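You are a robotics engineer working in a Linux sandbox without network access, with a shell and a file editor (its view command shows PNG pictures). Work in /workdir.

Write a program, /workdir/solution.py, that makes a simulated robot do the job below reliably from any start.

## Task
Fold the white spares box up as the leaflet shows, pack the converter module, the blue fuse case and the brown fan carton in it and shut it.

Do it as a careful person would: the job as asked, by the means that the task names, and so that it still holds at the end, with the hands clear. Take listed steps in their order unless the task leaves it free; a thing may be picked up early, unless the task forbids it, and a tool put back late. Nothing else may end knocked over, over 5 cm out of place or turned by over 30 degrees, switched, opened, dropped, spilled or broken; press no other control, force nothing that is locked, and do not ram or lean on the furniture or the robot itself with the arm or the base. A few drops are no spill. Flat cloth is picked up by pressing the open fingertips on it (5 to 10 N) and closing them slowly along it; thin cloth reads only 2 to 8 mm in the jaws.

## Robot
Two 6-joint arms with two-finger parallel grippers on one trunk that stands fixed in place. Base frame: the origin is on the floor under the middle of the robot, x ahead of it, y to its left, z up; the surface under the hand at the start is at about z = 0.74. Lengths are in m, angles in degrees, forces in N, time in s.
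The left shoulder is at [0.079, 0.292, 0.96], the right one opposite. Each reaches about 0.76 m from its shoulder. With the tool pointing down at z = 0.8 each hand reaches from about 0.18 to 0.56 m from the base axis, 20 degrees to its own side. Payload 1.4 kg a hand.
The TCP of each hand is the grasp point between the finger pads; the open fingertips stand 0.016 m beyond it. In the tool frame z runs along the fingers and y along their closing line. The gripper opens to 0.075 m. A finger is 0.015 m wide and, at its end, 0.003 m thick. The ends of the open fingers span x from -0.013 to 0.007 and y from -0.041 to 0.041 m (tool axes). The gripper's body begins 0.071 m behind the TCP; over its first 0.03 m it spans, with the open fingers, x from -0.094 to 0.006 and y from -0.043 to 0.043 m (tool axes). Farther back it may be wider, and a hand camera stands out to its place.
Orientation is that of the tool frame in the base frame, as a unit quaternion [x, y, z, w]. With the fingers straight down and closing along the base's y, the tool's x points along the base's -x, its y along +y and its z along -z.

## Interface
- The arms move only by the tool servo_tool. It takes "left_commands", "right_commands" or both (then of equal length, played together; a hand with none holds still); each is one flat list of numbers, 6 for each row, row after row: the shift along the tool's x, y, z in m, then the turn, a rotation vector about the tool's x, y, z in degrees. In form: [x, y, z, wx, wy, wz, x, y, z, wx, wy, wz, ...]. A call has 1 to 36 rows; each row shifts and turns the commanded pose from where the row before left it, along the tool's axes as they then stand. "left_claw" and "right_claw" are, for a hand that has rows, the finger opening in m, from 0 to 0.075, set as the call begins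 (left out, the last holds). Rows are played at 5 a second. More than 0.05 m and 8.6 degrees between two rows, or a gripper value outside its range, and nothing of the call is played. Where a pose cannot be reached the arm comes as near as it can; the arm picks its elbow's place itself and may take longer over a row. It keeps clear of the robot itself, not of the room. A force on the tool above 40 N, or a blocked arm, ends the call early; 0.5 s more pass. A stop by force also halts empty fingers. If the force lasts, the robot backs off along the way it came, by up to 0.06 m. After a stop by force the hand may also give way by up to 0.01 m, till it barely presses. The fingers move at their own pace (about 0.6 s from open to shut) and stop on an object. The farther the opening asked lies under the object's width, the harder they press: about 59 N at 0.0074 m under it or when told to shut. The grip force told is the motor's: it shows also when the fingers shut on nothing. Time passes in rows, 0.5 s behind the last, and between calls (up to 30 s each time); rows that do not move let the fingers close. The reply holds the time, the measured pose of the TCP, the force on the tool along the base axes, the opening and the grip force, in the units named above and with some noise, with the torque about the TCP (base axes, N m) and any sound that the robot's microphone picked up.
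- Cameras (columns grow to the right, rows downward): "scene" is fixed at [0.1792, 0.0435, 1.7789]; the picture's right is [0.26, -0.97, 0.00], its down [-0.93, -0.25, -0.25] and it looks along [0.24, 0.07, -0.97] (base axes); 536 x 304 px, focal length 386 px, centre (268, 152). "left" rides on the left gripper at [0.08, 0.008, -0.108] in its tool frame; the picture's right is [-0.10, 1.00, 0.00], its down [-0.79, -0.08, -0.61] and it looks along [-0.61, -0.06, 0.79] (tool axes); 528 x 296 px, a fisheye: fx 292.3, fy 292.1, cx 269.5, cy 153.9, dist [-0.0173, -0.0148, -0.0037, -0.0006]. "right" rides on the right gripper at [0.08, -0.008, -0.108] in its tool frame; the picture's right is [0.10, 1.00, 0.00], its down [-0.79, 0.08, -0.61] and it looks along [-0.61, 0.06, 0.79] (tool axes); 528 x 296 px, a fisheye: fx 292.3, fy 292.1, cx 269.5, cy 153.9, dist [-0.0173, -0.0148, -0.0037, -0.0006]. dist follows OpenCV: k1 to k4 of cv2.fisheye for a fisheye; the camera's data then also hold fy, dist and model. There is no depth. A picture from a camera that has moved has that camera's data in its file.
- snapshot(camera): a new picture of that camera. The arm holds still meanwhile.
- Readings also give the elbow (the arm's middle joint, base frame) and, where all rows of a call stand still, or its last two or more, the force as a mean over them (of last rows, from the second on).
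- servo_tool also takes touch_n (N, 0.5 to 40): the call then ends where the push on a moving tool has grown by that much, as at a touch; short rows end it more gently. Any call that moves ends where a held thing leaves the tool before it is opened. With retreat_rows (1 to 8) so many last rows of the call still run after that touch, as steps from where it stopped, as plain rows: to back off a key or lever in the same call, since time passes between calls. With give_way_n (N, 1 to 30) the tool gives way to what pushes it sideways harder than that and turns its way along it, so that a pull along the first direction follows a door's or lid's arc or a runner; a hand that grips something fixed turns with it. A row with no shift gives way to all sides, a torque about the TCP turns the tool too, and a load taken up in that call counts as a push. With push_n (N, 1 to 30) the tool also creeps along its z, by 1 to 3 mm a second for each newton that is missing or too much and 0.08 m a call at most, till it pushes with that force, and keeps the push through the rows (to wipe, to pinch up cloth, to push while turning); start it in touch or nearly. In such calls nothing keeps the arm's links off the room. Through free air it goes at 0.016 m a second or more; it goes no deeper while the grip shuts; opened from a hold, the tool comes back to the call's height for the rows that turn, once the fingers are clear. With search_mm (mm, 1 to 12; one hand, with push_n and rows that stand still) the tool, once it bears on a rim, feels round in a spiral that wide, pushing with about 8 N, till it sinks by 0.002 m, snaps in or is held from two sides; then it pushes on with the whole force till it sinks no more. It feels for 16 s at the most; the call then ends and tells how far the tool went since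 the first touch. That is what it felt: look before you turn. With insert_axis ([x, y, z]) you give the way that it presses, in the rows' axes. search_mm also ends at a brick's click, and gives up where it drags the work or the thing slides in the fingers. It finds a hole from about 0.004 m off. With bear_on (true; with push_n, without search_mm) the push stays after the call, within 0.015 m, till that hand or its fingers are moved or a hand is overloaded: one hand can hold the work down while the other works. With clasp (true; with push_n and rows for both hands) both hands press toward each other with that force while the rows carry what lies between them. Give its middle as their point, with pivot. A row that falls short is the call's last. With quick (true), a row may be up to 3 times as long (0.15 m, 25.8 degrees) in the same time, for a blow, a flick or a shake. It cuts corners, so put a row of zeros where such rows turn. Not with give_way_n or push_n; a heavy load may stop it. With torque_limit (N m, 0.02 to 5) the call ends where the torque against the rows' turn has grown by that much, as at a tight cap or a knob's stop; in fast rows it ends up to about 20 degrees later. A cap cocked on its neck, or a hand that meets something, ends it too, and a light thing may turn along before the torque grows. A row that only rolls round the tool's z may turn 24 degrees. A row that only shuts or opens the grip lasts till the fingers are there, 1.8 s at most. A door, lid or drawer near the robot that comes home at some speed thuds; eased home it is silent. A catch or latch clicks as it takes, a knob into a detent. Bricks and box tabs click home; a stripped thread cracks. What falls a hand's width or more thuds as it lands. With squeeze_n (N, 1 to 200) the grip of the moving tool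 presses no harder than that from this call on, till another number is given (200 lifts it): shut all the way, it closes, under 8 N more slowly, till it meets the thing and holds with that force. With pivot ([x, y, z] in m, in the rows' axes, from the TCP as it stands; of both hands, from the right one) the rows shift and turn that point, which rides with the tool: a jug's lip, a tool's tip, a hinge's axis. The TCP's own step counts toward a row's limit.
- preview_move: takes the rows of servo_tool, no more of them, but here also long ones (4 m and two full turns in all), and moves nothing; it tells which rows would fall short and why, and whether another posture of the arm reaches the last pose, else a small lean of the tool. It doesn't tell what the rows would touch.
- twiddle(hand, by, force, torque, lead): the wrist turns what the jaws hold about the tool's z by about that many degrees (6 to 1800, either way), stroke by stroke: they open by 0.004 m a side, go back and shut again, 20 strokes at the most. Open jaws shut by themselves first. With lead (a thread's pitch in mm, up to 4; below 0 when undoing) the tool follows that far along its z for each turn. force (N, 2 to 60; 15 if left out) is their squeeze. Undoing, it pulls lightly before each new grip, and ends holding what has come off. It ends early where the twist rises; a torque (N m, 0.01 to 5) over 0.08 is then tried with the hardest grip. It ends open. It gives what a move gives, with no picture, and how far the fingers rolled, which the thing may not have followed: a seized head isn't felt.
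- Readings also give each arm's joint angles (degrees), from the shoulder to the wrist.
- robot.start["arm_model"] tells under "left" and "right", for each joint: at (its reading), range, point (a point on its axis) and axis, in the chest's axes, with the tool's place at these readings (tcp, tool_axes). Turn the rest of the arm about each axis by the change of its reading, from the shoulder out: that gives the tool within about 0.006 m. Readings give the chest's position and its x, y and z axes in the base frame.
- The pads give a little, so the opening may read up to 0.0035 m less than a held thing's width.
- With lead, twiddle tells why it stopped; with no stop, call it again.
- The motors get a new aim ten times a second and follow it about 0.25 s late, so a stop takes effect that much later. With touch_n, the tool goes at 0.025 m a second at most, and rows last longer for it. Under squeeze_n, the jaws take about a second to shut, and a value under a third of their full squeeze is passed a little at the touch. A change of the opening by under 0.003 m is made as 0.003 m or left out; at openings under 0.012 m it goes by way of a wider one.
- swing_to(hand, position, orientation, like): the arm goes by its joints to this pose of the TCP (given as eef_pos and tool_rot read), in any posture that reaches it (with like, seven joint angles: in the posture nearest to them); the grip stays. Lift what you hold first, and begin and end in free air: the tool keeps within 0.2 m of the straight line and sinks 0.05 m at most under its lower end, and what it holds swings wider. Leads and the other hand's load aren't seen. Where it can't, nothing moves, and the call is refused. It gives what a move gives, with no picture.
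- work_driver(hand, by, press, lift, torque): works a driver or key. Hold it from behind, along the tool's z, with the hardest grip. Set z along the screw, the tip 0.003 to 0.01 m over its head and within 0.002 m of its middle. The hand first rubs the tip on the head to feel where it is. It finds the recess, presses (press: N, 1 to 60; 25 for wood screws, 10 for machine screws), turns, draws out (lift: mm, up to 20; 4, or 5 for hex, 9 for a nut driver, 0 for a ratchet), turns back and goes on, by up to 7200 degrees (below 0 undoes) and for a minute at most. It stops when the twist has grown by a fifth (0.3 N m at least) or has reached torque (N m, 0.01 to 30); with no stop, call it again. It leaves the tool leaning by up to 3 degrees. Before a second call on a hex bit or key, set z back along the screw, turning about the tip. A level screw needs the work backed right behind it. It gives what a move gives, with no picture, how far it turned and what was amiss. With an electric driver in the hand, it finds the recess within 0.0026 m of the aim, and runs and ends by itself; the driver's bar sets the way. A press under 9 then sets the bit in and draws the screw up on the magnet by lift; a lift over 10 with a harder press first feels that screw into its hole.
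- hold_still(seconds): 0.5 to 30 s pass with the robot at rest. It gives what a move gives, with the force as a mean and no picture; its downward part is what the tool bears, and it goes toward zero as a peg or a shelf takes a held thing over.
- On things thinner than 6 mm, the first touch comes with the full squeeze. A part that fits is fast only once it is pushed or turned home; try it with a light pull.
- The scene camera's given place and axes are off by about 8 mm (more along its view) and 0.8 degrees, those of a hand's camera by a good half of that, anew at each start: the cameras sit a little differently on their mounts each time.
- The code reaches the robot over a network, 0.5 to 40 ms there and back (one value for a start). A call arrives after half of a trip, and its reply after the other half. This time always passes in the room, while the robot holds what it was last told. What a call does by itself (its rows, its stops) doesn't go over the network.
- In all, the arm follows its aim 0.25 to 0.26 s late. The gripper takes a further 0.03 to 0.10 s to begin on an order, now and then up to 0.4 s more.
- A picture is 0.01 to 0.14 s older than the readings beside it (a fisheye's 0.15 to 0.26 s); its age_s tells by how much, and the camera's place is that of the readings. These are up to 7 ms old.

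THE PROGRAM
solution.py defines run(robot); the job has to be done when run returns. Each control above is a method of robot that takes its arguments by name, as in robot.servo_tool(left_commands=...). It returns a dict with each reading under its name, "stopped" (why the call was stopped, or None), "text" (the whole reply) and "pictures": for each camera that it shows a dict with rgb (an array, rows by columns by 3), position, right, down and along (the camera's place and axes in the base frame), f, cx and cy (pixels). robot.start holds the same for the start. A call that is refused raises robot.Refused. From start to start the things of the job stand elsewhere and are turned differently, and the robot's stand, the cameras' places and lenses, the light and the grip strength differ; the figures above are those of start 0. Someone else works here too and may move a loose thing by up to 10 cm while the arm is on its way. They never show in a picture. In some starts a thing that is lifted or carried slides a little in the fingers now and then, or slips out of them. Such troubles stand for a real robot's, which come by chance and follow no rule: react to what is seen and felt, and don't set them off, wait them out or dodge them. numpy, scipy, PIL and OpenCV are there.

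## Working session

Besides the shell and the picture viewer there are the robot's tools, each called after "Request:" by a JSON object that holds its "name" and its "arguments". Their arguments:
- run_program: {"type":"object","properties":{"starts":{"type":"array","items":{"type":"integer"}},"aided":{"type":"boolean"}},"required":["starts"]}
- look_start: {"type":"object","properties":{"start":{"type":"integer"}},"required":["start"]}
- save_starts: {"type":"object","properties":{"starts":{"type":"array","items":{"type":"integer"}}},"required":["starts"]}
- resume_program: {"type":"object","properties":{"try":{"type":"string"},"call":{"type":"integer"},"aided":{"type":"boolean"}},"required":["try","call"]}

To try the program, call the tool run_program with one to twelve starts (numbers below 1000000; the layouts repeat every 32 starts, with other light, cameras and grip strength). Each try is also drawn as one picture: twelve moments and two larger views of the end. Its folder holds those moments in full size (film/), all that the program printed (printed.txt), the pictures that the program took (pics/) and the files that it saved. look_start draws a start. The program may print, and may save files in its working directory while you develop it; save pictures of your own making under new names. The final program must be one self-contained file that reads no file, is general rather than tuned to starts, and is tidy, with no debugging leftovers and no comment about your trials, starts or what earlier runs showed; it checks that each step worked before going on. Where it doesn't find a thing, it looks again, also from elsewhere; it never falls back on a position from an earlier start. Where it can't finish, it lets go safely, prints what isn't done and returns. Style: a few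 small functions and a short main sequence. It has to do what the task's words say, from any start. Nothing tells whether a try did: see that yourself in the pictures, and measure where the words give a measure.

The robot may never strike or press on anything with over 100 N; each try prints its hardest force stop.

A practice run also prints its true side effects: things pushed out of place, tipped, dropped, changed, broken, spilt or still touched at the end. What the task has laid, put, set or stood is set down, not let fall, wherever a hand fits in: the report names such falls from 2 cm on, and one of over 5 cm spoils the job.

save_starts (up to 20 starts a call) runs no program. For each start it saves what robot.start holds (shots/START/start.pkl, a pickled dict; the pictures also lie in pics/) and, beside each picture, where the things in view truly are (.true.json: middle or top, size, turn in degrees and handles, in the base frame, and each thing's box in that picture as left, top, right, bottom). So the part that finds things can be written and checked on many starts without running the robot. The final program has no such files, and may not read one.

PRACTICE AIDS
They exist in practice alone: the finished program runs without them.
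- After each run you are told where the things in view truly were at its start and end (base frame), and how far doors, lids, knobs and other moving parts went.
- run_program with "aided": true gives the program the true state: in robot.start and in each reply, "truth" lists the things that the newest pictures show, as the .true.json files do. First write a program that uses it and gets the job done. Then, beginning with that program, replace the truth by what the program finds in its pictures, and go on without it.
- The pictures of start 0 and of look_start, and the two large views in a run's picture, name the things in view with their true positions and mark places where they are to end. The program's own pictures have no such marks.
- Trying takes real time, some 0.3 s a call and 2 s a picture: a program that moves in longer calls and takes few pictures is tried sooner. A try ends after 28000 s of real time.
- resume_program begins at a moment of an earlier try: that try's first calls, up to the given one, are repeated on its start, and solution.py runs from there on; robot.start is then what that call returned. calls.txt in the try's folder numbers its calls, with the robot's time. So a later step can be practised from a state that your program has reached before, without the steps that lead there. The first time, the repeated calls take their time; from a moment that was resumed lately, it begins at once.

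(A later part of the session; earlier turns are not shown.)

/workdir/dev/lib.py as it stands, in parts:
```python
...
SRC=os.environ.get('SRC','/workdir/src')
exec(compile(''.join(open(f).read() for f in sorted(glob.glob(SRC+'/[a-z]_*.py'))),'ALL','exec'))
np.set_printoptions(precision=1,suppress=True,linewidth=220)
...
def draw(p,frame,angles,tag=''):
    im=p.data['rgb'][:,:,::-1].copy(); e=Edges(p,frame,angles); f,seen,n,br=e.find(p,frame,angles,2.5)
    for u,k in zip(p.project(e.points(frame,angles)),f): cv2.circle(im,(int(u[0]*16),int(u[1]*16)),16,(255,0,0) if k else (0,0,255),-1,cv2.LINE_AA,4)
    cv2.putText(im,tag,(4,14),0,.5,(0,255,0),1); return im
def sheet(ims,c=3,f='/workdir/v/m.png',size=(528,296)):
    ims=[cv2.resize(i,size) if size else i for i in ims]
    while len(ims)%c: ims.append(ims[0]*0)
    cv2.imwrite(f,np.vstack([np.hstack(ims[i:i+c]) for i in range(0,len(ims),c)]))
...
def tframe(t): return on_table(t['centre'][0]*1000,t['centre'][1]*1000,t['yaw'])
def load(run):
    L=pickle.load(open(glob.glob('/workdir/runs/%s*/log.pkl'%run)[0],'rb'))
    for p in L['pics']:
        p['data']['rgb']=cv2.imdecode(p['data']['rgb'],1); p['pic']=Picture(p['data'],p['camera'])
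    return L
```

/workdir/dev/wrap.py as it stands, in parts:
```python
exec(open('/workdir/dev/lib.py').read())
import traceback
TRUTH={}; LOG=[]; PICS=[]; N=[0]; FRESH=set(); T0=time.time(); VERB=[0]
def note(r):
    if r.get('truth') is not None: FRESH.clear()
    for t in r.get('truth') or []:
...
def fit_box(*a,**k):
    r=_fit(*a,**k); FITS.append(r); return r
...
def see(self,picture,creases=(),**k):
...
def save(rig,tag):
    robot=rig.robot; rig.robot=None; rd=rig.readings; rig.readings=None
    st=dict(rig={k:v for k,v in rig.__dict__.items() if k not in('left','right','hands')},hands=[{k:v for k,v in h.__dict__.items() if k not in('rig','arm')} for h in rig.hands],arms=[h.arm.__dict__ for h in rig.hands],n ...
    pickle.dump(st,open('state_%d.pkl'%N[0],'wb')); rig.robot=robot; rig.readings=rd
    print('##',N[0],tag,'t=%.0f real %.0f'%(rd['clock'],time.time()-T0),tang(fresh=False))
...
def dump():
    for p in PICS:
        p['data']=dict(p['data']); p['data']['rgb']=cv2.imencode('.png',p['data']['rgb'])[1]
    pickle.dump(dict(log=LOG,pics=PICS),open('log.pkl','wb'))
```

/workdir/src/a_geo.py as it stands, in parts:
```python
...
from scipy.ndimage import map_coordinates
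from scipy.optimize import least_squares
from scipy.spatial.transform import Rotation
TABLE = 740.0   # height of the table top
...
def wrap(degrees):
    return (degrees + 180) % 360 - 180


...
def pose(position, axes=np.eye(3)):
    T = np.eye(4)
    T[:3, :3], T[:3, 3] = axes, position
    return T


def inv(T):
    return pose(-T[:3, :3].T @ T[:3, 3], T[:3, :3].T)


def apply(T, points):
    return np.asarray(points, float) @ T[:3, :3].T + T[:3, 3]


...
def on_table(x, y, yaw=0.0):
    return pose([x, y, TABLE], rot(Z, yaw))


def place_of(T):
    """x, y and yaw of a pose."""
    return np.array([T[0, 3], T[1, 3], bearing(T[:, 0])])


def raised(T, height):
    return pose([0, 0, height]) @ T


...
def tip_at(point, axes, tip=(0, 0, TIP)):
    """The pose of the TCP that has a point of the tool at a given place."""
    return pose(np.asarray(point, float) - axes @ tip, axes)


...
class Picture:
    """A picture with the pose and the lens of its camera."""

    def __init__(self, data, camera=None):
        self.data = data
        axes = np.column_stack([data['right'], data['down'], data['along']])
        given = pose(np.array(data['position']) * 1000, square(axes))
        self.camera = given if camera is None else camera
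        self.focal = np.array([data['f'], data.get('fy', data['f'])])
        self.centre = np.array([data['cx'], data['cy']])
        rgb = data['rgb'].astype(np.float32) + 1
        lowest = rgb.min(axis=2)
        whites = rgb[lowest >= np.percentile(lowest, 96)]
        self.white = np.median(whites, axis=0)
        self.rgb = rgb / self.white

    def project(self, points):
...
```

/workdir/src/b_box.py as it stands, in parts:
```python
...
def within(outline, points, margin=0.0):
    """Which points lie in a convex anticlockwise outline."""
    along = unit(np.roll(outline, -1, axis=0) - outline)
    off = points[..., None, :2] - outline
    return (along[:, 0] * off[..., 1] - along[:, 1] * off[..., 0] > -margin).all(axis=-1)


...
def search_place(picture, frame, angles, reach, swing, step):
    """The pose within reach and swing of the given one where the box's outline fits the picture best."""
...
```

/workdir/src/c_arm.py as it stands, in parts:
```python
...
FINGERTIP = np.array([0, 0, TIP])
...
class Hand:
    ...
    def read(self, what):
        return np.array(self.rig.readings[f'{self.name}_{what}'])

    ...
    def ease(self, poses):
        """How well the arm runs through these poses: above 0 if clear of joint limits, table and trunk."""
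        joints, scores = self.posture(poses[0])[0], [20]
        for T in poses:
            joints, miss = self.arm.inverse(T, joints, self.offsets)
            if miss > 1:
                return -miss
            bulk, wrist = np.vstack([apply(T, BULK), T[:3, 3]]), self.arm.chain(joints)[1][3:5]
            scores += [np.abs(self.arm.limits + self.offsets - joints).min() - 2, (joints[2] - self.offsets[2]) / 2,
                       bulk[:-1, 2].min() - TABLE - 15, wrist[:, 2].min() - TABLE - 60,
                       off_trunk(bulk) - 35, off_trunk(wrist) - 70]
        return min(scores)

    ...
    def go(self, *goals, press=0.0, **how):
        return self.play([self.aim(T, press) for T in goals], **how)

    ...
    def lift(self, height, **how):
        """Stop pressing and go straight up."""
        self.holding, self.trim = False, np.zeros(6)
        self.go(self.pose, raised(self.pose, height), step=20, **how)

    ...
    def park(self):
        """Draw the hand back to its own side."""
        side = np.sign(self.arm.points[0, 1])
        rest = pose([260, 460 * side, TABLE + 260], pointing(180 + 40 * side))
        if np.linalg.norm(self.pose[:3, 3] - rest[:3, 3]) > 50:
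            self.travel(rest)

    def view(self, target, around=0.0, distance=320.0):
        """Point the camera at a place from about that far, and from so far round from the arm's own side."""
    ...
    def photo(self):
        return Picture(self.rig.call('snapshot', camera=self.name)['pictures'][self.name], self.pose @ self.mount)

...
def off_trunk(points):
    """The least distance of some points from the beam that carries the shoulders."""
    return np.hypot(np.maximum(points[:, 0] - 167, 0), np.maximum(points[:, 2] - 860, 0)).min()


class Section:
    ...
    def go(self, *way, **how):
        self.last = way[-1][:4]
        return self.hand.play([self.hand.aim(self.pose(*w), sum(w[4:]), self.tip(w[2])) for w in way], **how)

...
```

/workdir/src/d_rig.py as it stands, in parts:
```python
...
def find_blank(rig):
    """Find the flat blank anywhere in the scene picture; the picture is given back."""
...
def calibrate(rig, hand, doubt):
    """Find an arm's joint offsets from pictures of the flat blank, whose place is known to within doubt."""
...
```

View /workdir/v/m.png

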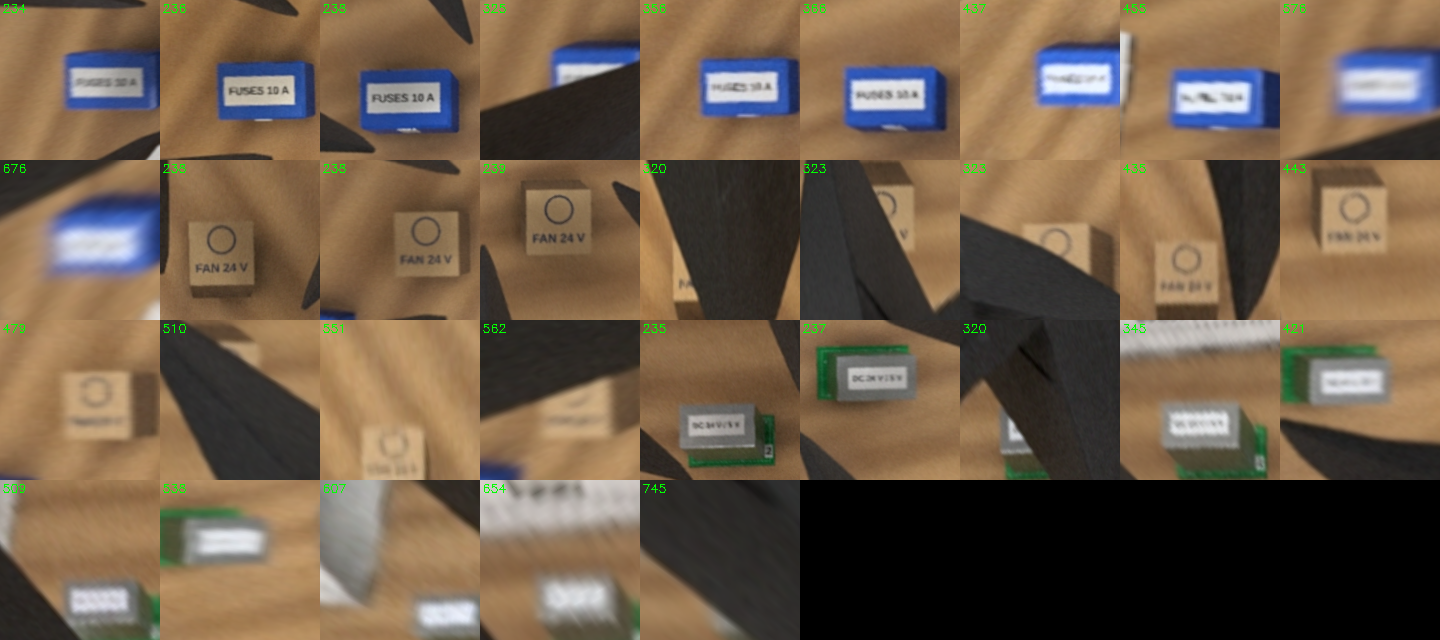

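```bash
cd /workdir; cat > src/bb_table.py <<'E'


# ---------------------------------------------------------------- the table and the parts on it

def grid(xs, ys, z):
    """Points over a level plane, x along the columns."""
    x, y = np.meshgrid(xs, ys)
    return np.dstack([x, y, np.full(x.shape, float(z))])


class Table:
    """Where the table top is free, where its near edge lies and where the leaflet begins."""
    XS, YS = np.arange(100, 900, 5), np.arange(-600, 800, 5)

    def __init__(self, pictures, frame):
        cells = grid(self.XS, self.YS, TABLE)
        wood, card = np.zeros((2, *cells.shape[:2]))
        for picture in pictures:
            r, g, b = picture.colours(picture.project(cells))
            wood += (b < 0.64 * r) & (b > 0.25 * r) & (np.abs(g - 0.7 * r) < 0.11 * r) & (r > 0.3)
            card += (b > 0.75 * r) & (b > 0.5)
        on_blank = np.any([within(outline, apply(inv(frame), cells), 12) for _, outline in PANELS.values()], axis=0)
        top = cv2.morphologyEx(((wood > card) | on_blank).astype(np.uint8), cv2.MORPH_OPEN, np.ones((7, 7)))
        labels = cv2.connectedComponents(top)[1]
        self.top = labels == labels[on_blank][0]
        rows = self.top[(self.YS > -200) & (self.YS < 600)]
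        self.edge = np.percentile(self.XS[rows.argmax(axis=1)][rows.any(axis=1)], 35)
        leaflet = (card > wood) & ~on_blank & (cells[..., 0] > self.edge + 250) & (np.abs(cells[..., 1] - 300) < 300)
        leaflet = cv2.morphologyEx(leaflet.astype(np.uint8), cv2.MORPH_OPEN, np.ones((13, 9)))
        self.leaflet = cells[leaflet > 0][:, :2]
        self.far = self.leaflet[:, 0].min(initial=900)


class Part:
    """One of the things to pack, known by the look of its top face."""

    def __init__(self, name, size, face, marks, colour):
        self.name, self.size, self.colour, self.pose = name, np.array(size), colour, None
        self.reach = np.array(face) / 2 + 5
        canvas = np.full((400, 400, 3), WOOD, np.float32)
        for (x, y, length, width, ring), shade in marks:
            centre, half = np.array([200 + 4 * x, 200 + 4 * y]), np.array([2 * length, 2 * width])
            if ring:
                cv2.circle(canvas, centre, int(half[0]), shade, 4 * ring)
            else:
                cv2.rectangle(canvas, centre - half, centre + half, shade, -1)
        self.canvas = np.log(cv2.GaussianBlur(canvas, (0, 0), 4))

    def template(self, step):
        """Points over the top face, and its colours there."""
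        points = grid(*(np.arange(-(r // step), r // step + 1) * step for r in self.reach), self.size[2])
        pixels = (200 + 4 * points).astype(int)
        return points, self.canvas[pixels[..., 1], pixels[..., 0]]

    def find(self, picture, middle, reach):
        """Look for the part within reach of a place; tells whether it is there."""
        def seen(points):
            return np.log(np.dstack(picture.colours(picture.project(points))) + 0.05)

        def likeness(v):
            there = seen(apply(raised(on_table(*v[:3]), v[3]), points))
            return cv2.matchTemplate(there, colours, cv2.TM_CCOEFF_NORMED)[0, 0] - (v[3] / 100) ** 2

        points, colours = self.template(2)
        line = np.arange(-reach - 50, reach + 50, 2)
        area, best = grid(line, line, self.size[2]), (0, None)
        for yaw in range(0, 360, 12):
            places = apply(on_table(*middle[:2], yaw), area)
            there = seen(places)
            scores = cv2.matchTemplate(there, colours, cv2.TM_CCOEFF_NORMED)
            centres = tuple(slice(n // 2, n // 2 + m) for n, m in zip(points.shape, scores.shape))
            scores *= self.colour(*np.moveaxis(np.exp(there), 2, 0))[centres]
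            k = np.unravel_index(scores.argmax(), scores.shape)
            best = max(best, (scores[k], [*places[centres][k][:2], yaw, 0]), key=lambda b: b[0])
        if best[0] < 0.4:
            return False
        points, colours = self.template(1)
        fit = minimize(lambda v: -likeness(v), best[1], method='Nelder-Mead', options={
            'initial_simplex': best[1] + 4 * np.eye(5, 4, -1), 'xatol': 0.2, 'fatol': 0.01})
        self.score = -fit.fun
        if -fit.fun > 0.6:
            self.pose = raised(on_table(*fit.x[:3]), fit.x[3])
        return -fit.fun > 0.6


def share(mask, size):
    """How much of a square round each cell is set."""
    return cv2.blur(mask.astype(np.float32), (size, size))


WOOD = (0.75, 0.53, 0.33)


def spare_parts():
    white, ink = (1.0, 1.0, 1.05), (0.27, 0.22, 0.2)
    return [Part('converter module', (76, 44, 18), (52, 28),
                 [((0, 0, 70, 46, 0), (0.45, 0.45, 0.4)), ((0, 0, 58, 35, 0), (0.58, 0.58, 0.58)),
                  ((0, 0, 44, 18, 0), white), ((0, 0, 38, 4, 0), (0.65, 0.65, 0.65))],
                 lambda r, g, b: (share((g > 1.3 * r) & (g > 1.3 * b), 45) > 0.01) & (share(b > 0.8 * r, 13) > 0.8)),
            Part('blue fuse case', (70, 45, 19), (70, 45),
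                 [((0, 0, 70, 45, 0), (0.2, 0.36, 0.85)), ((0, 0, 53, 24, 0), white),
                  ((0, 0, 48, 5, 0), (0.65, 0.65, 0.65))],
                 lambda r, g, b: share(b > 1.8 * r, 35) > 0.12),
            Part('brown fan carton', (50, 50, 18), (46, 46),
                 [((0, 0, 50, 50, 0), (0.82, 0.63, 0.42)), ((0, 7, 21, 21, 2), ink),
                  ((0, -14, 39, 6, 0), (0.52, 0.41, 0.3))],
                 lambda r, g, b: share((b < 0.75 * r) & (g < 0.9 * r) & (r > 0.25), 25) > 0.85)]
E
sed -i 's/from scipy.optimize import least_squares/from scipy.optimize import least_squares, minimize/' src/a_geo.py
python3 - <<'E'
s=open('/workdir/src/a_geo.py').read()
s=s.replace('def __init__(self, data, camera=None):','def __init__(self, data, camera=None, white=None):')
s=s.replace('''        whites = rgb[lowest >= np.percentile(lowest, 96)]
        self.white = np.median(whites, axis=0)
''','''        self.white = np.median(rgb[lowest >= np.percentile(lowest, 96)], axis=0) if white is None else white
''')
open('/workdir/src/a_geo.py','w').write(s)
E
ls src; sed -i "s#/\[a-z\]_\*.py#/[a-z]*_*.py#" dev/lib.py
cat > /tmp/t4.py <<'E'
exec(open('/workdir/dev/lib.py').read())
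ims=[]
for run in('077_start6','077_start10','077_start18'):
    L=load(run); st=pickle.load(open('runs/%s/state_20.pkl'%run,'rb')); F=st['rig']['frame']; P=L['pics']; FL=st['rig']['angles']
    print([np.round(p['pic'].white).tolist() for p in P[1:]])
    sc=P[0]['pic']; f=fit_box(sc,search_place(sc,F,FL,60,8,6),FL,(5,3,2))[0]; sc.camera=F@inv(f)@sc.camera
    W=np.median([p['pic'].white for p in P[5:9]],0); pics=[sc]
    for p in P[1:9]: p['pic'].camera=F@inv(p['fit'][0])@p['camera']; pics.append(p['pic'])
    for p in P[9:]: p['pic']=Picture(p['data'],p['camera'],W)
    t=Table(pics+[p['pic'] for p in P[9:11]],F); print(run,t.edge,t.far)
    im=np.dstack(sc.colours(sc.project(grid(t.XS,t.YS,TABLE))))[:,:,::-1]*200; im[t.top]=im[t.top]*.6+[0,80,0]
    for x,y in t.leaflet: im[int(y+600)//5,int(x-100)//5,2]=255
    ims.append(cv2.resize(np.clip(im,0,255).astype(np.uint8)[::-1],None,fx=2,fy=2))
    for p in [P[0]]+P[9:]:
        o=''
        for part in spare_parts():
            t0=time.time(); part.score=0; ok=part.find(p['pic'],(450,-150),280); tr=p['truth'].get(part.name)
            o+=' | %s %.2f %s'%(part.name[:2],part.score,'-' if tr is None else 'v')
            if ok: o+=' %s z%.0f'%(place_of(inv(tframe(tr))@part.pose) if tr else place_of(part.pose),part.pose[2,3]-TABLE)
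        print(p['n'],o,'%.1f'%(time.time()-t0))
sheet(ims,3,size=None)
E
python3 /tmp/t4.py
```

```text
a_geo.py
b_box.py
bb_table.py
c_arm.py
d_rig.py
[[235.0, 227.0, 205.0], [237.0, 228.0, 206.0], [253.0, 243.0, 219.0], [240.0, 231.0, 208.0], [229.0, 221.0, 200.0], [244.0, 235.0, 212.0], [233.0, 226.0, 205.0], [246.0, 237.0, 213.0], [256.0, 252.0, 229.0], [239.0, 229.0, 205.0], [256.0, 252.0, 228.0], [256.0, 256.0, 249.0], [253.0, 246.0, 223.0]]
077_start6 170.0 550.0
3  | co 0.93 v [  -7.1  -10.8 -179.3] z-2 | bl 0.69 v [  2.4 -13.  179.9] z3 | br 0.47 v 1.0
22  | co 0.84 v [   2.7  -16.2 -179.6] z-13 | bl 0.80 v [  11.4   -4.9 -179.1] z-9 | br 0.00 v 0.9
24  | co 0.84 v [  20.5  -30.7 -178. ] z-9 | bl 0.68 v [  39.8    6.3 -178.2] z6 | br 0.00 v 0.9
26  | co 0.84 v [  -9.4  -12.6 -178.7] z-8 | bl 0.00 v | br 0.00 v 0.9
28  | co 0.85 v [  -5.7  -11.8 -179. ] z-14 | bl 0.84 v [  10.    -7.6 -178.9] z-8 | br 0.00 v 0.9
30  | co 0.00 v | bl 0.00 v | br 0.51 v 1.0
[[243.0, 239.0, 228.0], [256.0, 255.0, 245.0], [241.0, 238.0, 227.0], [256.0, 253.0, 241.0], [244.0, 249.0, 245.0], [236.0, 240.0, 235.0], [230.0, 235.0, 231.0], [236.0, 240.0, 236.0], [233.0, 238.0, 234.0], [214.0, 217.0, 214.0], [222.0, 225.0, 220.0], [245.0, 250.0, 246.0], [238.0, 243.0, 240.0]]
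077_start10 265.0 645.0
3  | co 0.91 v [ 0.2 13.9  0.7] z1 | bl 0.00 v | br 0.00 v 0.8
22  | co 0.91 v [-0.5 11.2  1.3] z-7 | bl 0.69 v [  17.1   -2.2 -178.4] z0 | br 0.00 v 0.9
24  | co 0.85 v [-1.1 13.2  1.3] z-5 | bl 0.55 v | br 0.00 v 1.0
26  | co 0.89 v [ 2.2 14.9  1.1] z-7 | bl 0.00 - | br 0.00 v 1.0
28  | co 0.00 v | bl 0.74 v [   7.8   -4.2 -179.6] z-8 | br 0.00 v 0.9
30  | co 0.48 v | bl 0.00 v | br 0.54 v 1.1
[[256.0, 256.0, 255.0], [256.0, 256.0, 256.0], [256.0, 256.0, 256.0], [256.0, 256.0, 256.0], [237.0, 236.0, 229.0], [200.0, 200.0, 193.0], [227.0, 226.0, 219.0], [214.0, 213.0, 205.0], [216.0, 216.0, 209.0], [214.0, 213.0, 208.0], [222.0, 221.0, 214.0], [225.0, 224.0, 218.0], [199.0, 198.0, 192.0]]
077_start18 265.0 750.0
3  | co 0.93 v [  -7.2  -10.8 -179.4] z-1 | bl 0.67 v [  -5.   -11.4 -179.5] z2 | br 0.43 v 1.2
22  | co 0.88 v [  10.4  -26.8 -179. ] z-0 | bl 0.77 v [  6.1 -11.3 179.8] z-1 | br 0.00 v 1.0
24  | co 0.00 v | bl 0.82 v [   0.4  -12.  -179.9] z-8 | br 0.00 v 1.0
26  | co 0.93 v [  -7.7   -8.5 -179.5] z-6 | bl 0.00 v | br 0.00 v 0.9
28  | co 0.00 v | bl 0.83 v [   4.9  -14.5 -179.5] z1 | br 0.00 v 1.0
30  | co 0.00 v | bl 0.00 v | br 0.63 v [ 2.3 10.8  0.3] z-8 1.2
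```

View /workdir/v/m.png

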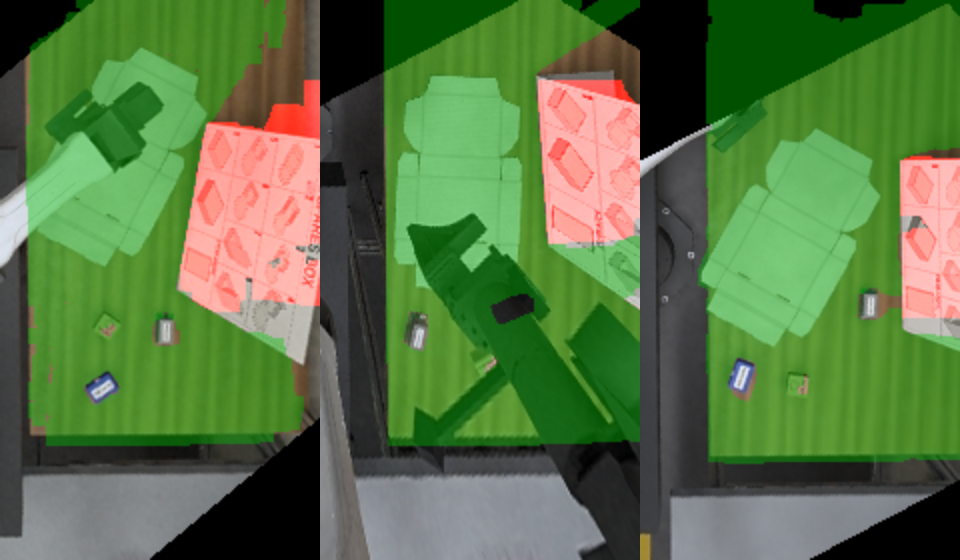

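```bash
cd /workdir; cat > /tmp/t5.py <<'E'
exec(open('/workdir/dev/lib.py').read())
ims=[]
for run,n,k,off in(('077_start18',30,2,(2.3,10.8)),('077_start10',30,2,(17,4)),('077_start18',28,1,(4.9,-14.5)),('077_start18',26,0,(-7.7,-8.5)),('077_start10',26,0,(2.2,14.9)),('077_start10',28,1,(7.8,-4.2))):
    L=load(run); p=[p for p in L['pics'] if p['n']==n][0]; part=spare_parts()[k]; pic=p['pic']
    T=tframe(p['truth'][part.name])@pose([*off,0]); g=np.arange(-50,50,.25)
    im=np.clip(np.dstack(pic.colours(pic.project(apply(T,grid(g,-g,part.size[2])))))[:,:,::-1]*230,0,255).astype(np.uint8).copy()
    for v in range(0,400,40): im[v,::4]=(0,255,0); im[::4,v]=(0,255,0)
    ims.append(im)
sheet(ims,3,size=None)
E
python3 /tmp/t5.py
```

```text
(no output)
```

View /workdir/v/m.png

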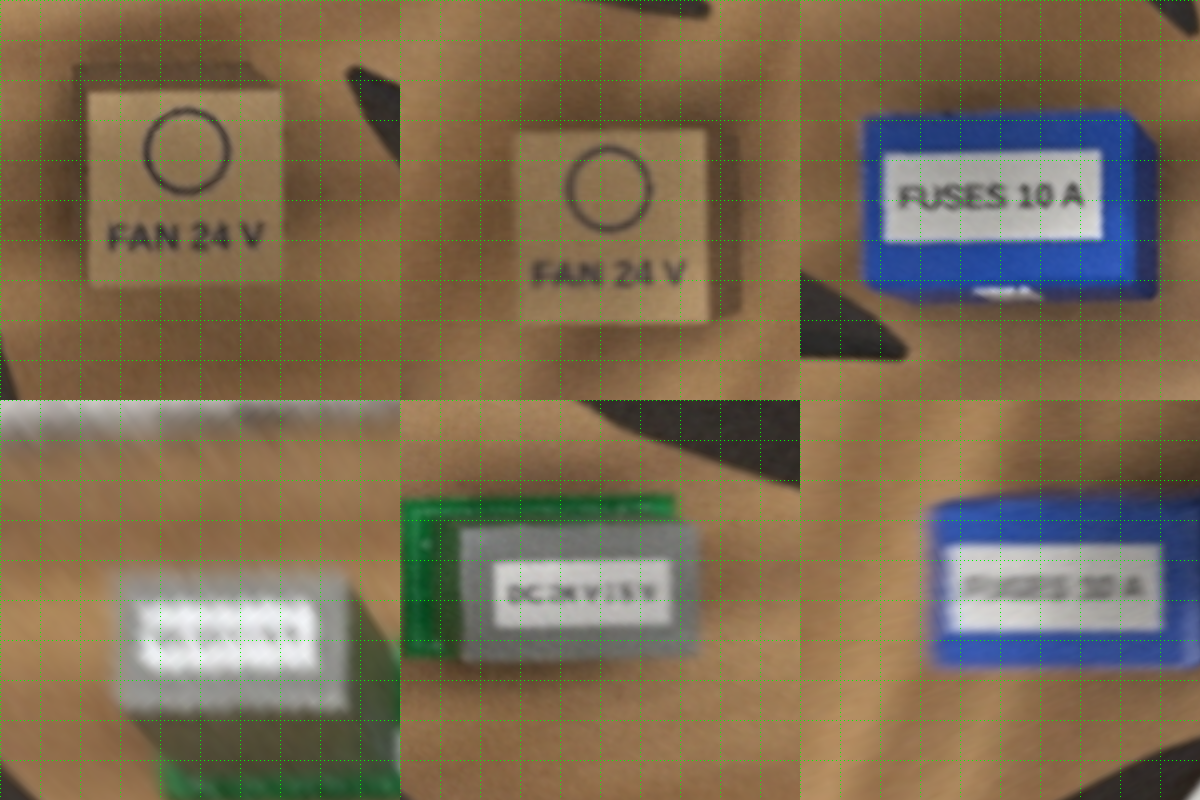

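```bash
cd /workdir; python3 - <<'E'
s=open('/workdir/src/bb_table.py').read()
s=s.replace("((0, 0, 58, 35, 0), (0.58, 0.58, 0.58))","((0, 0, 60, 34, 0), (0.58, 0.58, 0.58))").replace("((0, 0, 44, 18, 0), white)","((0, 0, 45, 17, 0), white)")
s=s.replace("((0, 0, 53, 24, 0), white)","((0, 0, 56, 23, 0), white)").replace("(0.2, 0.36, 0.85)","(0.18, 0.33, 0.78)").replace("(70, 45, 19), (70, 45)","(70, 45, 19), (58, 33)")
s=s.replace("((0, 7, 21, 21, 2), ink)","((0, 10, 22, 22, 1), ink)").replace("((0, -14, 39, 6, 0), (0.52, 0.41, 0.3))","((0, -13, 40, 6, 0), (0.55, 0.43, 0.3))").replace("(0.82, 0.63, 0.42)","(0.82, 0.63, 0.41)").replace("WOOD = (0.75, 0.53, 0.33)","WOOD = (0.66, 0.47, 0.3)").replace("(46, 46)","(44, 44)")
s=s.replace("4 * ring","6 * ring").replace("v[3] / 100","v[3] / 200")
open('/workdir/src/bb_table.py','w').write(s)
E
python3 /tmp/t4.py | grep -v '^\[\['
```

```text
077_start6 170.0 550.0
3  | co 0.93 v [  -7.2  -11.  -179.3] z-1 | bl 0.90 v [   4.3  -12.4 -179.2] z1 | br 0.70 v [  3.2 -14.2   1.2] z-38 1.1
22  | co 0.86 v [ -13.1    2.  -179.8] z-29 | bl 0.96 v [ 3.2 -5.   0.9] z-19 | br 0.82 v [-10.7  12.9   0.3] z-31 1.0
24  | co 0.86 v [  -1.   -16.1 -178. ] z-24 | bl 0.93 v [   0.   -12.3 -179.9] z-28 | br 0.00 v 0.9
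26  | co 0.86 v [ -11.3  -10.4 -178.5] z-10 | bl 0.00 v | br 0.00 v 0.8
28  | co 0.86 v [ -13.7   -3.1 -179.1] z-21 | bl 0.96 v [   5.    -7.6 -178.8] z-14 | br 0.00 v 0.9
30  | co 0.00 v | bl 0.47 v | br 0.65 v [-14.2   0.    0. ] z-12 1.0
077_start10 265.0 645.0
3  | co 0.92 v [ 1.5 14.8  0.7] z2 | bl 0.00 v | br 0.00 v 0.9
22  | co 0.93 v [5.6 9.3 1.3] z-12 | bl 0.89 v [   4.6   -6.7 -179.9] z-7 | br 0.80 v [-13.9  -3.5   1.2] z-18 1.1
24  | co 0.87 v [11.9 11.7  1. ] z-12 | bl 0.83 v [  13.8   -3.5 -178.7] z-1 | br 0.00 v 1.0
26  | co 0.93 v [ 4.  14.3  1. ] z-9 | bl 0.00 - | br 0.00 v 0.9
28  | co 0.00 v | bl 0.91 v [  4.5  -5.5 179.9] z-10 | br 0.00 v 0.9
30  | co 0.48 v | bl 0.00 v | br 0.76 v [11.1 -2.9  0.8] z-12 1.0
077_start18 265.0 750.0
3  | co 0.94 v [  -7.6  -11.4 -179.5] z1 | bl 0.94 v [   0.5   -9.1 -179.6] z-5 | br 0.73 v [-13.7  -2.2  -0.1] z-36 1.1
22  | co 0.88 v [   9.2  -25.3 -179.4] z-1 | bl 0.97 v [  -1.9   -6.3 -179.4] z-12 | br 0.84 v [ 8.8 -8.5 -0. ] z-22 1.1
24  | co 0.00 v | bl 0.94 v [  -4.3  -11.  -179.8] z-12 | br 0.00 v 0.9
26  | co 0.95 v [ -10.5   -4.8 -179.5] z-9 | bl 0.00 v | br 0.00 v 0.9
28  | co 0.00 v | bl 0.96 v [  -2.2  -10.2 -179. ] z-9 | br 0.00 v 0.9
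30  | co 0.00 v | bl 0.45 v | br 0.78 v [ 2.8  7.7 -0.1] z-10 1.0
```

```bash
cd /workdir; python3 - <<'E'
s=open('/workdir/src/c_arm.py').read()
s=s.replace("""off_trunk(bulk) - 35, off_trunk(wrist) - 70]""","""off_trunk(bulk) - 35, off_trunk(wrist) - 70,
                       np.linalg.norm(bulk[:, :2] - self.arm.points[0, :2], axis=1).min() - 110]""")
open('/workdir/src/c_arm.py','w').write(s)
s=open('/workdir/dev/wrap.py').read()
s=s.replace("import traceback\n","import traceback\nOUT=open('out.txt','w',buffering=1); _print=print\ndef print(*a): _print(*a,file=OUT)\n")
open('/workdir/dev/wrap.py','w').write(s)
E
cat > solution.py <<'E'
exec(open('/workdir/dev/wrap.py').read())
def run(robot):
    try: main(robot)
    finally: dump()
def main(robot):
    rig=Rig(robot); VERB[0]=1
    for h in rig.hands: h.park()
    scene=find_blank(rig); print('blank',scene is not None,place_of(rig.frame))
    for h in rig.hands:
        calibrate(rig,h,(15,15,1)); print(h.offsets,place_of(rig.frame)); save(rig,'cal')
        for tgt in((0,-130,0),(0,200,0),(-120,0,0),(120,0,0)):
            for ar,d in((-75,230),(0,200),(75,230),(0,420)):
                try:
                    if h.view(apply(rig.frame,tgt),ar,d): rig.see(h.photo())
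                except Trouble: print('trouble',h.pose[:3,3])
        if h is rig.left: h.park()
    rig.scene()
    for part in spare_parts():
        t=TRUTH.get(part.name)
        if t and h.view(np.array(t['centre'])*1000,0,230) and part.find(h.photo(),np.array(t['centre'])*1000,50):
            T=tip_at(part.pose[:3,3]*[1,1,0]+[0,0,TABLE+19],h.pose[:3,:3]); h.go(raised(T,20),gap=0); h.go(T,press=5,step=5,still=2)
            print(part.name,'seen z',part.pose[2,3]-TABLE,'touched',apply(h.pose,FINGERTIP)[2]-TABLE-part.size[2]); h.go(T,press=9,still=2); print(apply(h.pose,FINGERTIP)[2]-TABLE-part.size[2]); h.lift(60)
    save(rig,'end')
E
```

```text
(no output)
```

Request:
{"name": "run_program", "arguments": {"starts": [9,20,27], "aided": true}}

```text
start 9: the program ran to its end; ended at 188 s after 91 calls; force stops 0; side effects: none; picture: runs/078_start9/film.png
truly, at the start (base frame, m): white spares box middle [0.366, 0.229, 0.741], turned 13.0 degrees; converter module middle [0.618, -0.066, 0.749], turned 46.0 degrees; white spares box inside top [0.366, 0.23, 0.743], turned 13.0 degrees; blue fuse case middle [0.422, -0.051, 0.749], turned 16.0 degrees; brown fan carton middle [0.454, -0.134, 0.749], turned 173.0 degrees; white spares box back wall middle [0.343, 0.334, 0.741], turned to -0.0 degrees (shut 90.0, open 0.0); white spares box front wall middle [0.39, 0.123, 0.741], turned to -0.0 degrees (shut 90.0, open 0.0); white spares box left side middle [0.241, 0.201, 0.741], turned to -0.0 degrees (shut 90.0, open 0.0); white spares box right side middle [0.491, 0.257, 0.741], turned to 0.0 degrees (shut 90.0, open 0.0); white spares box wall top middle [0.397, 0.094, 0.741], turned to -0.0 degrees (shut 90.0, open 0.0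); white spares box left back ear middle [0.218, 0.305, 0.741], turned to 0.0 degrees (shut 90.0, open 0.0); white spares box right back ear middle [0.468, 0.362, 0.741], turned to 0.0 degrees (shut 90.0, open 0.0); white spares box left front ear middle [0.265, 0.096, 0.741], turned to -0.0 degrees (shut 90.0, open 0.0); white spares box inner wall middle [0.403, 0.065, 0.741], turned to -0.0 degrees (shut 90.0, open 0.0); white spares box right front ear middle [0.515, 0.152, 0.741], turned to -0.0 degrees (shut 90.0, open 0.0); white spares box lid middle [0.32, 0.435, 0.741], turned to -0.0 degrees (shut 90.0, open 0.0)
truly, at the end (base frame, m): white spares box middle [0.366, 0.229, 0.741], turned 13.0 degrees; white spares box inside top [0.366, 0.23, 0.743], turned 13.0 degrees; blue fuse case middle [0.422, -0.051, 0.749], turned 16.0 degrees; brown fan carton middle [0.454, -0.134, 0.749], turned 173.0 degrees; white spares box inner wall middle [0.403, 0.065, 0.741], turned to -0.0 degrees (shut 90.0, open 0.0); white spares box wall top middle [0.397, 0.094, 0.741], turned to -0.0 degrees (shut 90.0, open 0.0); white spares box lid middle [0.32, 0.435, 0.741], turned to -0.0 degrees (shut 90.0, open 0.0); white spares box left lid wing middle [0.205, 0.412, 0.741], turned to 0.0 degrees (shut 90.0, open 0.0); white spares box lid flap middle [0.298, 0.531, 0.741], turned to 0.0 degrees (shut 90.0, open 0.0); white spares box front wall middle [0.39, 0.123, 0.741], turned to -0.0 degrees (shut 90.0, open 0.0); white spares box back wall middle [0.343, 0.334, 0.741], turned to -0.0 degrees (shut 90.0, open 0.0); white spares box left back ear middle [0.218, 0.305, 0.741], turned to 0.0 degrees (shut 90.0, open 0.0); white spares box right front ear middle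 [0.515, 0.152, 0.741], turned to -0.0 degrees (shut 90.0, open 0.0); white spares box left front ear middle [0.265, 0.096, 0.741], turned to -0.0 degrees (shut 90.0, open 0.0); white spares box right lid wing middle [0.434, 0.464, 0.741], turned to 0.0 degrees (shut 90.0, open 0.0); white spares box right back ear middle [0.468, 0.362, 0.741], turned to 0.0 degrees (shut 90.0, open 0.0)
truly, parts that move: white spares box back wall turns from 90 (shut) to 0 (open) degrees: -0 at the start, -0 to -0 on the way, -0 at the end; white spares box front wall turns from 90 (shut) to 0 (open) degrees: -0 at the start, -0 to -0 on the way, -0 at the end; white spares box left side turns from 90 (shut) to 0 (open) degrees: -0 at the start, -0 to -0 on the way, -0 at the end; white spares box right side turns from 90 (shut) to 0 (open) degrees: 0 at the start, 0 to 0 on the way, 0 at the end; white spares box wall top turns from 90 (shut) to 0 (open) degrees: -0 at the start, -0 to -0 on the way, -0 at the end; white spares box left back ear turns from 90 (shut) to 0 (open) degrees: 0 at the start, 0 to 0 on the way, 0 at the end; white spares box right back ear turns from 90 (shut) to 0 (open) degrees: 0 at the start, 0 to 0 on the way, 0 at the end; white spares box left front ear turns from 90 (shut) to 0 (open) degrees: -0 at the start, -0 to -0 on the way, -0 at the end

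start 20: the program ran to its end; ended at 187 s after 95 calls; force stops 0; side effects: none; picture: runs/078_start20/film.png
truly, at the start (base frame, m): white spares box middle [0.401, 0.126, 0.741], turned 11.0 degrees; converter module middle [0.404, -0.147, 0.749], turned 41.0 degrees; white spares box inside top [0.401, 0.127, 0.743], turned 11.0 degrees; blue fuse case middle [0.27, -0.117, 0.749], turned -165.0 degrees; brown fan carton middle [0.331, -0.285, 0.749], turned 92.0 degrees; white spares box left side middle [0.275, 0.101, 0.741], turned to 0.0 degrees (shut 90.0, open 0.0); white spares box left front ear middle [0.296, -0.004, 0.741], turned to -0.0 degrees (shut 90.0, open 0.0); white spares box left back ear middle [0.255, 0.207, 0.741], turned to 0.0 degrees (shut 90.0, open 0.0); white spares box front wall middle [0.422, 0.019, 0.741], turned to -0.0 degrees (shut 90.0, open 0.0); white spares box back wall middle [0.381, 0.232, 0.741], turned to -0.0 degrees (shut 90.0, open 0.0); white spares box wall top middle [0.427, -0.01, 0.741], turned to -0.0 degrees (shut 90.0, open 0.0); white spares box inner wall middle [0.433, -0.039, 0.741], turned to -0.0 degrees (shut 90.0, open 0.0); white spares box right side middle [0.527, 0.15, 0.741], turned to 0.0 degrees (shut 90.0, open 0.0); white spares box left lid wing middle [0.245, 0.314, 0.741], turned to 0.0 degrees (shut 90.0, open 0.0); white spares box lid middle [0.361, 0.333, 0.741], turned to 0.0 degrees (shut 90.0, open 0.0); white spares box right front ear middle [0.547, 0.044, 0.741], turned to -0.0 degrees (shut 90.0, open 0.0)
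truly, at the end (base frame, m): white spares box middle [0.401, 0.126, 0.741], turned 11.0 degrees; converter module middle [0.404, -0.147, 0.749], turned 41.0 degrees; white spares box inside top [0.401, 0.127, 0.743], turned 11.0 degrees; blue fuse case middle [0.27, -0.117, 0.749], turned -165.0 degrees; brown fan carton middle [0.331, -0.285, 0.749], turned 92.0 degrees; white spares box lid flap middle [0.342, 0.43, 0.741], turned to 0.0 degrees (shut 90.0, open 0.0); white spares box inner wall middle [0.433, -0.039, 0.741], turned to -0.0 degrees (shut 90.0, open 0.0); white spares box left lid wing middle [0.245, 0.314, 0.741], turned to 0.0 degrees (shut 90.0, open 0.0); white spares box left front ear middle [0.296, -0.004, 0.741], turned to -0.0 degrees (shut 90.0, open 0.0); white spares box wall top middle [0.427, -0.01, 0.741], turned to -0.0 degrees (shut 90.0, open 0.0); white spares box lid middle [0.361, 0.333, 0.741], turned to 0.0 degrees (shut 90.0, open 0.0); white spares box front wall middle [0.422, 0.019, 0.741], turned to -0.0 degrees (shut 90.0, open 0.0); white spares box right lid wing middle [0.476, 0.359, 0.741], turned to 0.0 degrees (shut 90.0, open 0.0); white spares box left back ear middle [0.255, 0.207, 0.741], turned to 0.0 degrees (shut 90.0, open 0.0); white spares box back wall middle [0.381, 0.232, 0.741], turned to -0.0 degrees (shut 90.0, open 0.0); white spares box right front ear middle [0.547, 0.044, 0.741], turned to -0.0 degrees (shut 90.0, open 0.0)
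truly, parts that move: white spares box left side turns from 90 (shut) to 0 (open) degrees: 0 at the start, 0 to 0 on the way, 0 at the end; white spares box left front ear turns from 90 (shut) to 0 (open) degrees: -0 at the start, -0 to -0 on the way, -0 at the end; white spares box left back ear turns from 90 (shut) to 0 (open) degrees: 0 at the start, 0 to 0 on the way, 0 at the end; white spares box front wall turns from 90 (shut) to 0 (open) degrees: -0 at the start, -0 to -0 on the way, -0 at the end; white spares box back wall turns from 90 (shut) to 0 (open) degrees: -0 at the start, -0 to -0 on the way, -0 at the end; white spares box wall top turns from 90 (shut) to 0 (open) degrees: -0 at the start, -0 to -0 on the way, -0 at the end; white spares box inner wall turns from 90 (shut) to 0 (open) degrees: -0 at the start, -0 to -0 on the way, -0 at the end; white spares box right side turns from 90 (shut) to 0 (open) degrees: 0 at the start, 0 to 0 on the way, 0 at the end

start 27: the program ran to its end; ended at 193 s after 95 calls; force stops 0; side effects: none; picture: runs/078_start27/film.png
truly, at the start (base frame, m): white spares box middle [0.342, 0.069, 0.741], turned 2.0 degrees; converter module middle [0.466, -0.216, 0.749], turned -91.0 degrees; white spares box inside top [0.342, 0.071, 0.743], turned 2.0 degrees; blue fuse case middle [0.348, -0.25, 0.749], turned -97.0 degrees; brown fan carton middle [0.544, -0.142, 0.749], turned -153.0 degrees; white spares box left side middle [0.214, 0.066, 0.741], turned to 0.0 degrees (shut 90.0, open 0.0); white spares box left front ear middle [0.217, -0.042, 0.741], turned to -0.0 degrees (shut 90.0, open 0.0); white spares box left back ear middle [0.212, 0.173, 0.741], turned to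 0.0 degrees (shut 90.0, open 0.0); white spares box front wall middle [0.345, -0.039, 0.741], turned to -0.0 degrees (shut 90.0, open 0.0); white spares box back wall middle [0.34, 0.177, 0.741], turned to -0.0 degrees (shut 90.0, open 0.0); white spares box inner wall middle [0.347, -0.098, 0.741], turned to -0.0 degrees (shut 90.0, open 0.0); white spares box wall top middle [0.346, -0.069, 0.741], turned to -0.0 degrees (shut 90.0, open 0.0); white spares box right side middle [0.471, 0.073, 0.741], turned to 0.0 degrees (shut 90.0, open 0.0); white spares box left lid wing middle [0.219, 0.281, 0.741], turned to 0.0 degrees (shut 90.0, open 0.0); white spares box right front ear middle [0.473, -0.035, 0.741], turned to -0.0 degrees (shut 90.0, open 0.0); white spares box lid middle [0.337, 0.28, 0.741], turned to 0.0 degrees (shut 90.0, open 0.0)
truly, at the end (base frame, m): white spares box middle [0.342, 0.069, 0.741], turned 2.0 degrees; converter module middle [0.466, -0.216, 0.749], turned -91.0 degrees; white spares box inside top [0.342, 0.071, 0.743], turned 2.0 degrees; blue fuse case middle [0.348, -0.25, 0.749], turned -97.0 degrees; brown fan carton middle [0.544, -0.142, 0.749], turned -153.0 degrees; white spares box right front ear middle [0.473, -0.035, 0.741], turned to -0.0 degrees (shut 90.0, open 0.0); white spares box inner wall middle [0.347, -0.098, 0.741], turned to -0.0 degrees (shut 90.0, open 0.0); white spares box wall top middle [0.346, -0.069, 0.741], turned to -0.0 degrees (shut 90.0, open 0.0); white spares box front wall middle [0.345, -0.039, 0.741], turned to -0.0 degrees (shut 90.0, open 0.0); white spares box right side middle [0.471, 0.073, 0.741], turned to 0.0 degrees (shut 90.0, open 0.0); white spares box lid flap middle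 [0.334, 0.379, 0.741], turned to 0.0 degrees (shut 90.0, open 0.0); leaflet middle [0.705, 0.106, 0.873], turned -88.0 degrees; white spares box left lid wing middle [0.219, 0.281, 0.741], turned to 0.0 degrees (shut 90.0, open 0.0); white spares box lid middle [0.337, 0.28, 0.741], turned to 0.0 degrees (shut 90.0, open 0.0); white spares box right back ear middle [0.468, 0.18, 0.741], turned to 0.0 degrees (shut 90.0, open 0.0); white spares box left front ear middle [0.217, -0.042, 0.741], turned to -0.0 degrees (shut 90.0, open 0.0)
truly, parts that move: white spares box left side turns from 90 (shut) to 0 (open) degrees: 0 at the start, 0 to 0 on the way, 0 at the end; white spares box left front ear turns from 90 (shut) to 0 (open) degrees: -0 at the start, -0 to -0 on the way, -0 at the end; white spares box left back ear turns from 90 (shut) to 0 (open) degrees: 0 at the start, 0 to 0 on the way, 0 at the end; white spares box front wall turns from 90 (shut) to 0 (open) degrees: -0 at the start, -0 to -0 on the way, -0 at the end; white spares box back wall turns from 90 (shut) to 0 (open) degrees: -0 at the start, -0 to -0 on the way, -0 at the end; white spares box inner wall turns from 90 (shut) to 0 (open) degrees: -0 at the start, -0 to -0 on the way, -0 at the end; white spares box wall top turns from 90 (shut) to 0 (open) degrees: -0 at the start, -0 to -0 on the way, -0 at the end; white spares box right side turns from 90 (shut) to 0 (open) degrees: 0 at the start, 0 to 0 on the way, 0 at the end
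```

```bash
cd /workdir; for s in 9 20 27; do grep -v ' see \[([0-9]*, [0-9.]*)\]' runs/078_start$s/out.txt | cut -c1-200; done
```

```text
blank True [350.  223.8  13.3]
5 l MISS [(134, 0.53), (136, 0.54), (136, 0.54)] [350. 224.  13.] err [-16.7  -1.5   0.    0.    0.    0.3] 
[ 0.9 -0.3  0.4 -0.5  1.2 -1.3] [365.4 230.2  13.2]
## 11 cal t=25 real 20 
19 l see [(74, 0.62), (81, 0.75)] [365. 231.  12.] err [-0.1  2.1  5.2 -1.   0.5 -0.8] 
25 l MISS [(111, 0.64), (111, 0.64), (40, 0.44)] [368. 230.  13.] err [ 2.5  0.1 -1.   0.5  0.2 -0. ] 
40 r MISS [(148, 0.63), (148, 0.63), (148, 0.63)] [361. 229.  13.] err [-5.1  1.6  0.   0.   0.   0.1] 
42 r MISS [(191, 0.59), (190, 0.58), (189, 0.58)] [361. 229.  13.] err [-5.1  1.6  0.   0.   0.   0.1] 
46 r MISS [(196, 0.62), (196, 0.62), (196, 0.62)] [358. 232.  13.] err [-6.9  4.8  0.   0.   0.  -0.2] 
48 r MISS [(172, 0.55), (172, 0.55), (172, 0.55)] [358. 232.  13.] err [-6.9  4.8  0.   0.   0.  -0.2] 
[ 0.2  0.2  0.3  2.1  1.8 -0.3] [358.  229.1  12.9]
## 50 cal t=114 real 94 
54 r MISS [(176, 0.53), (176, 0.53), (176, 0.53)] [358. 228.  13.] err [-7.9  0.8  0.2  0.2  0.1 -0.1] 
56 r MISS [(131, 0.59), (131, 0.59), (131, 0.59)] [358. 228.  13.] err [-7.9  0.8  0.2  0.2  0.1 -0.1] 
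58 r MISS [(198, 0.56), (198, 0.56), (198, 0.56)] [358. 228.  13.] err [-7.9  0.8  0.2  0.2  0.1 -0.1] 
64 r MISS [(145, 0.55), (145, 0.55), (145, 0.55)] [356. 231.  13.] err [-9.7  4.7 -0.4  0.3  0.2  0.1] 
66 r MISS [(56, 0.42), (56, 0.43), (30, 0.16)] [356. 231.  13.] err [-9.7  4.7 -0.4  0.3  0.2  0.1] 
68 r MISS [(203, 0.54), (203, 0.54), (203, 0.54)] [356. 231.  13.] err [-9.7  4.7 -0.4  0.3  0.2  0.1] 
70 r MISS [(140, 0.55), (139, 0.55), (140, 0.55)] [356. 231.  13.] err [-9.7  4.7 -0.4  0.3  0.2  0.1] 
converter module seen z -6.272759601990742 touched 0.6473864063121937
-1.3636843028308476
blue fuse case seen z -43.33804498652057 touched -6.905079598951261
-17.83413808022806
brown fan carton seen z -7.9347783861994685 touched -1.4391930893560811
-2.64036472787177
## 91 end t=188 real 164 
blank True [404.7 127.9  11.2]
[-0.5 -0.4  0.4 -1.5 -1.4  0.4] [404.3 125.2  11.2]
## 11 cal t=26 real 21 
21 l MISS [(56, 0.59), (56, 0.59), (56, 0.59)] [405. 127.  11.] err [ 4.4 -0.3 -0.8 -0.2  0.2  0.5] 
29 l MISS [(61, 0.59), (45, 0.41), (46, 0.52)] [404. 125.  11.] err [ 3.  -1.3  1.  -0.1 -0.2  0.1] 
[ 0.9 -0.2  0.1 -3.7  0.9  0.1] [411.3 130.2  11.3]
## 48 cal t=109 real 87 
converter module seen z -12.034533948375042 touched -1.2215451187300914
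-1.4369376611656435
blue fuse case seen z -7.464864206616767 touched 0.7531011401364367
-0.21576219767621296
brown fan carton seen z -10.562316585517351 touched 0.07384505543677733
-0.32966072279623404
## 95 end t=187 real 160 
blank True [344.2  76.8   2.2]
[-1.4  0.4  0.4  2.3  2.8  1.6] [335.8  78.7   2.1]
## 11 cal t=26 real 19 
[ 0.9  0.2  0.6 -1.1  0.9  0.8] [339.2  73.8   2.4]
## 48 cal t=111 real 84 
66 r MISS [(77, 0.58), (78, 0.59), (77, 0.58)] [340.  74.   3.] err [-1.8  4.7  2.   0.1  0.1  0.7] 
converter module seen z -9.3341872171369 touched -4.021457369908148
-4.513886694082657
blue fuse case seen z -9.591414722577383 touched -3.461509882424025
-3.756452728925865
brown fan carton seen z -9.943422615632926 touched -2.828191405727125
-3.3431737623541267
## 95 end t=193 real 158 
```

```bash
cd /workdir; cat > /tmp/t6.py <<'E'
exec(open('/workdir/dev/lib.py').read())
ims=[]
for run,ns in(('078_start9',(5,25,40,42,48,54,66,68)),('078_start20',(21,29)),('078_start27',(66,))):
    L=load(run)
    for p in L['pics']:
        if p['n'] in ns: ims.append(draw(p['pic'],*p['fit'][:2],tag='%s %d'%(run,p['n'])))
sheet(ims[:9])
E
python3 /tmp/t6.py
```

```text
(no output)
```

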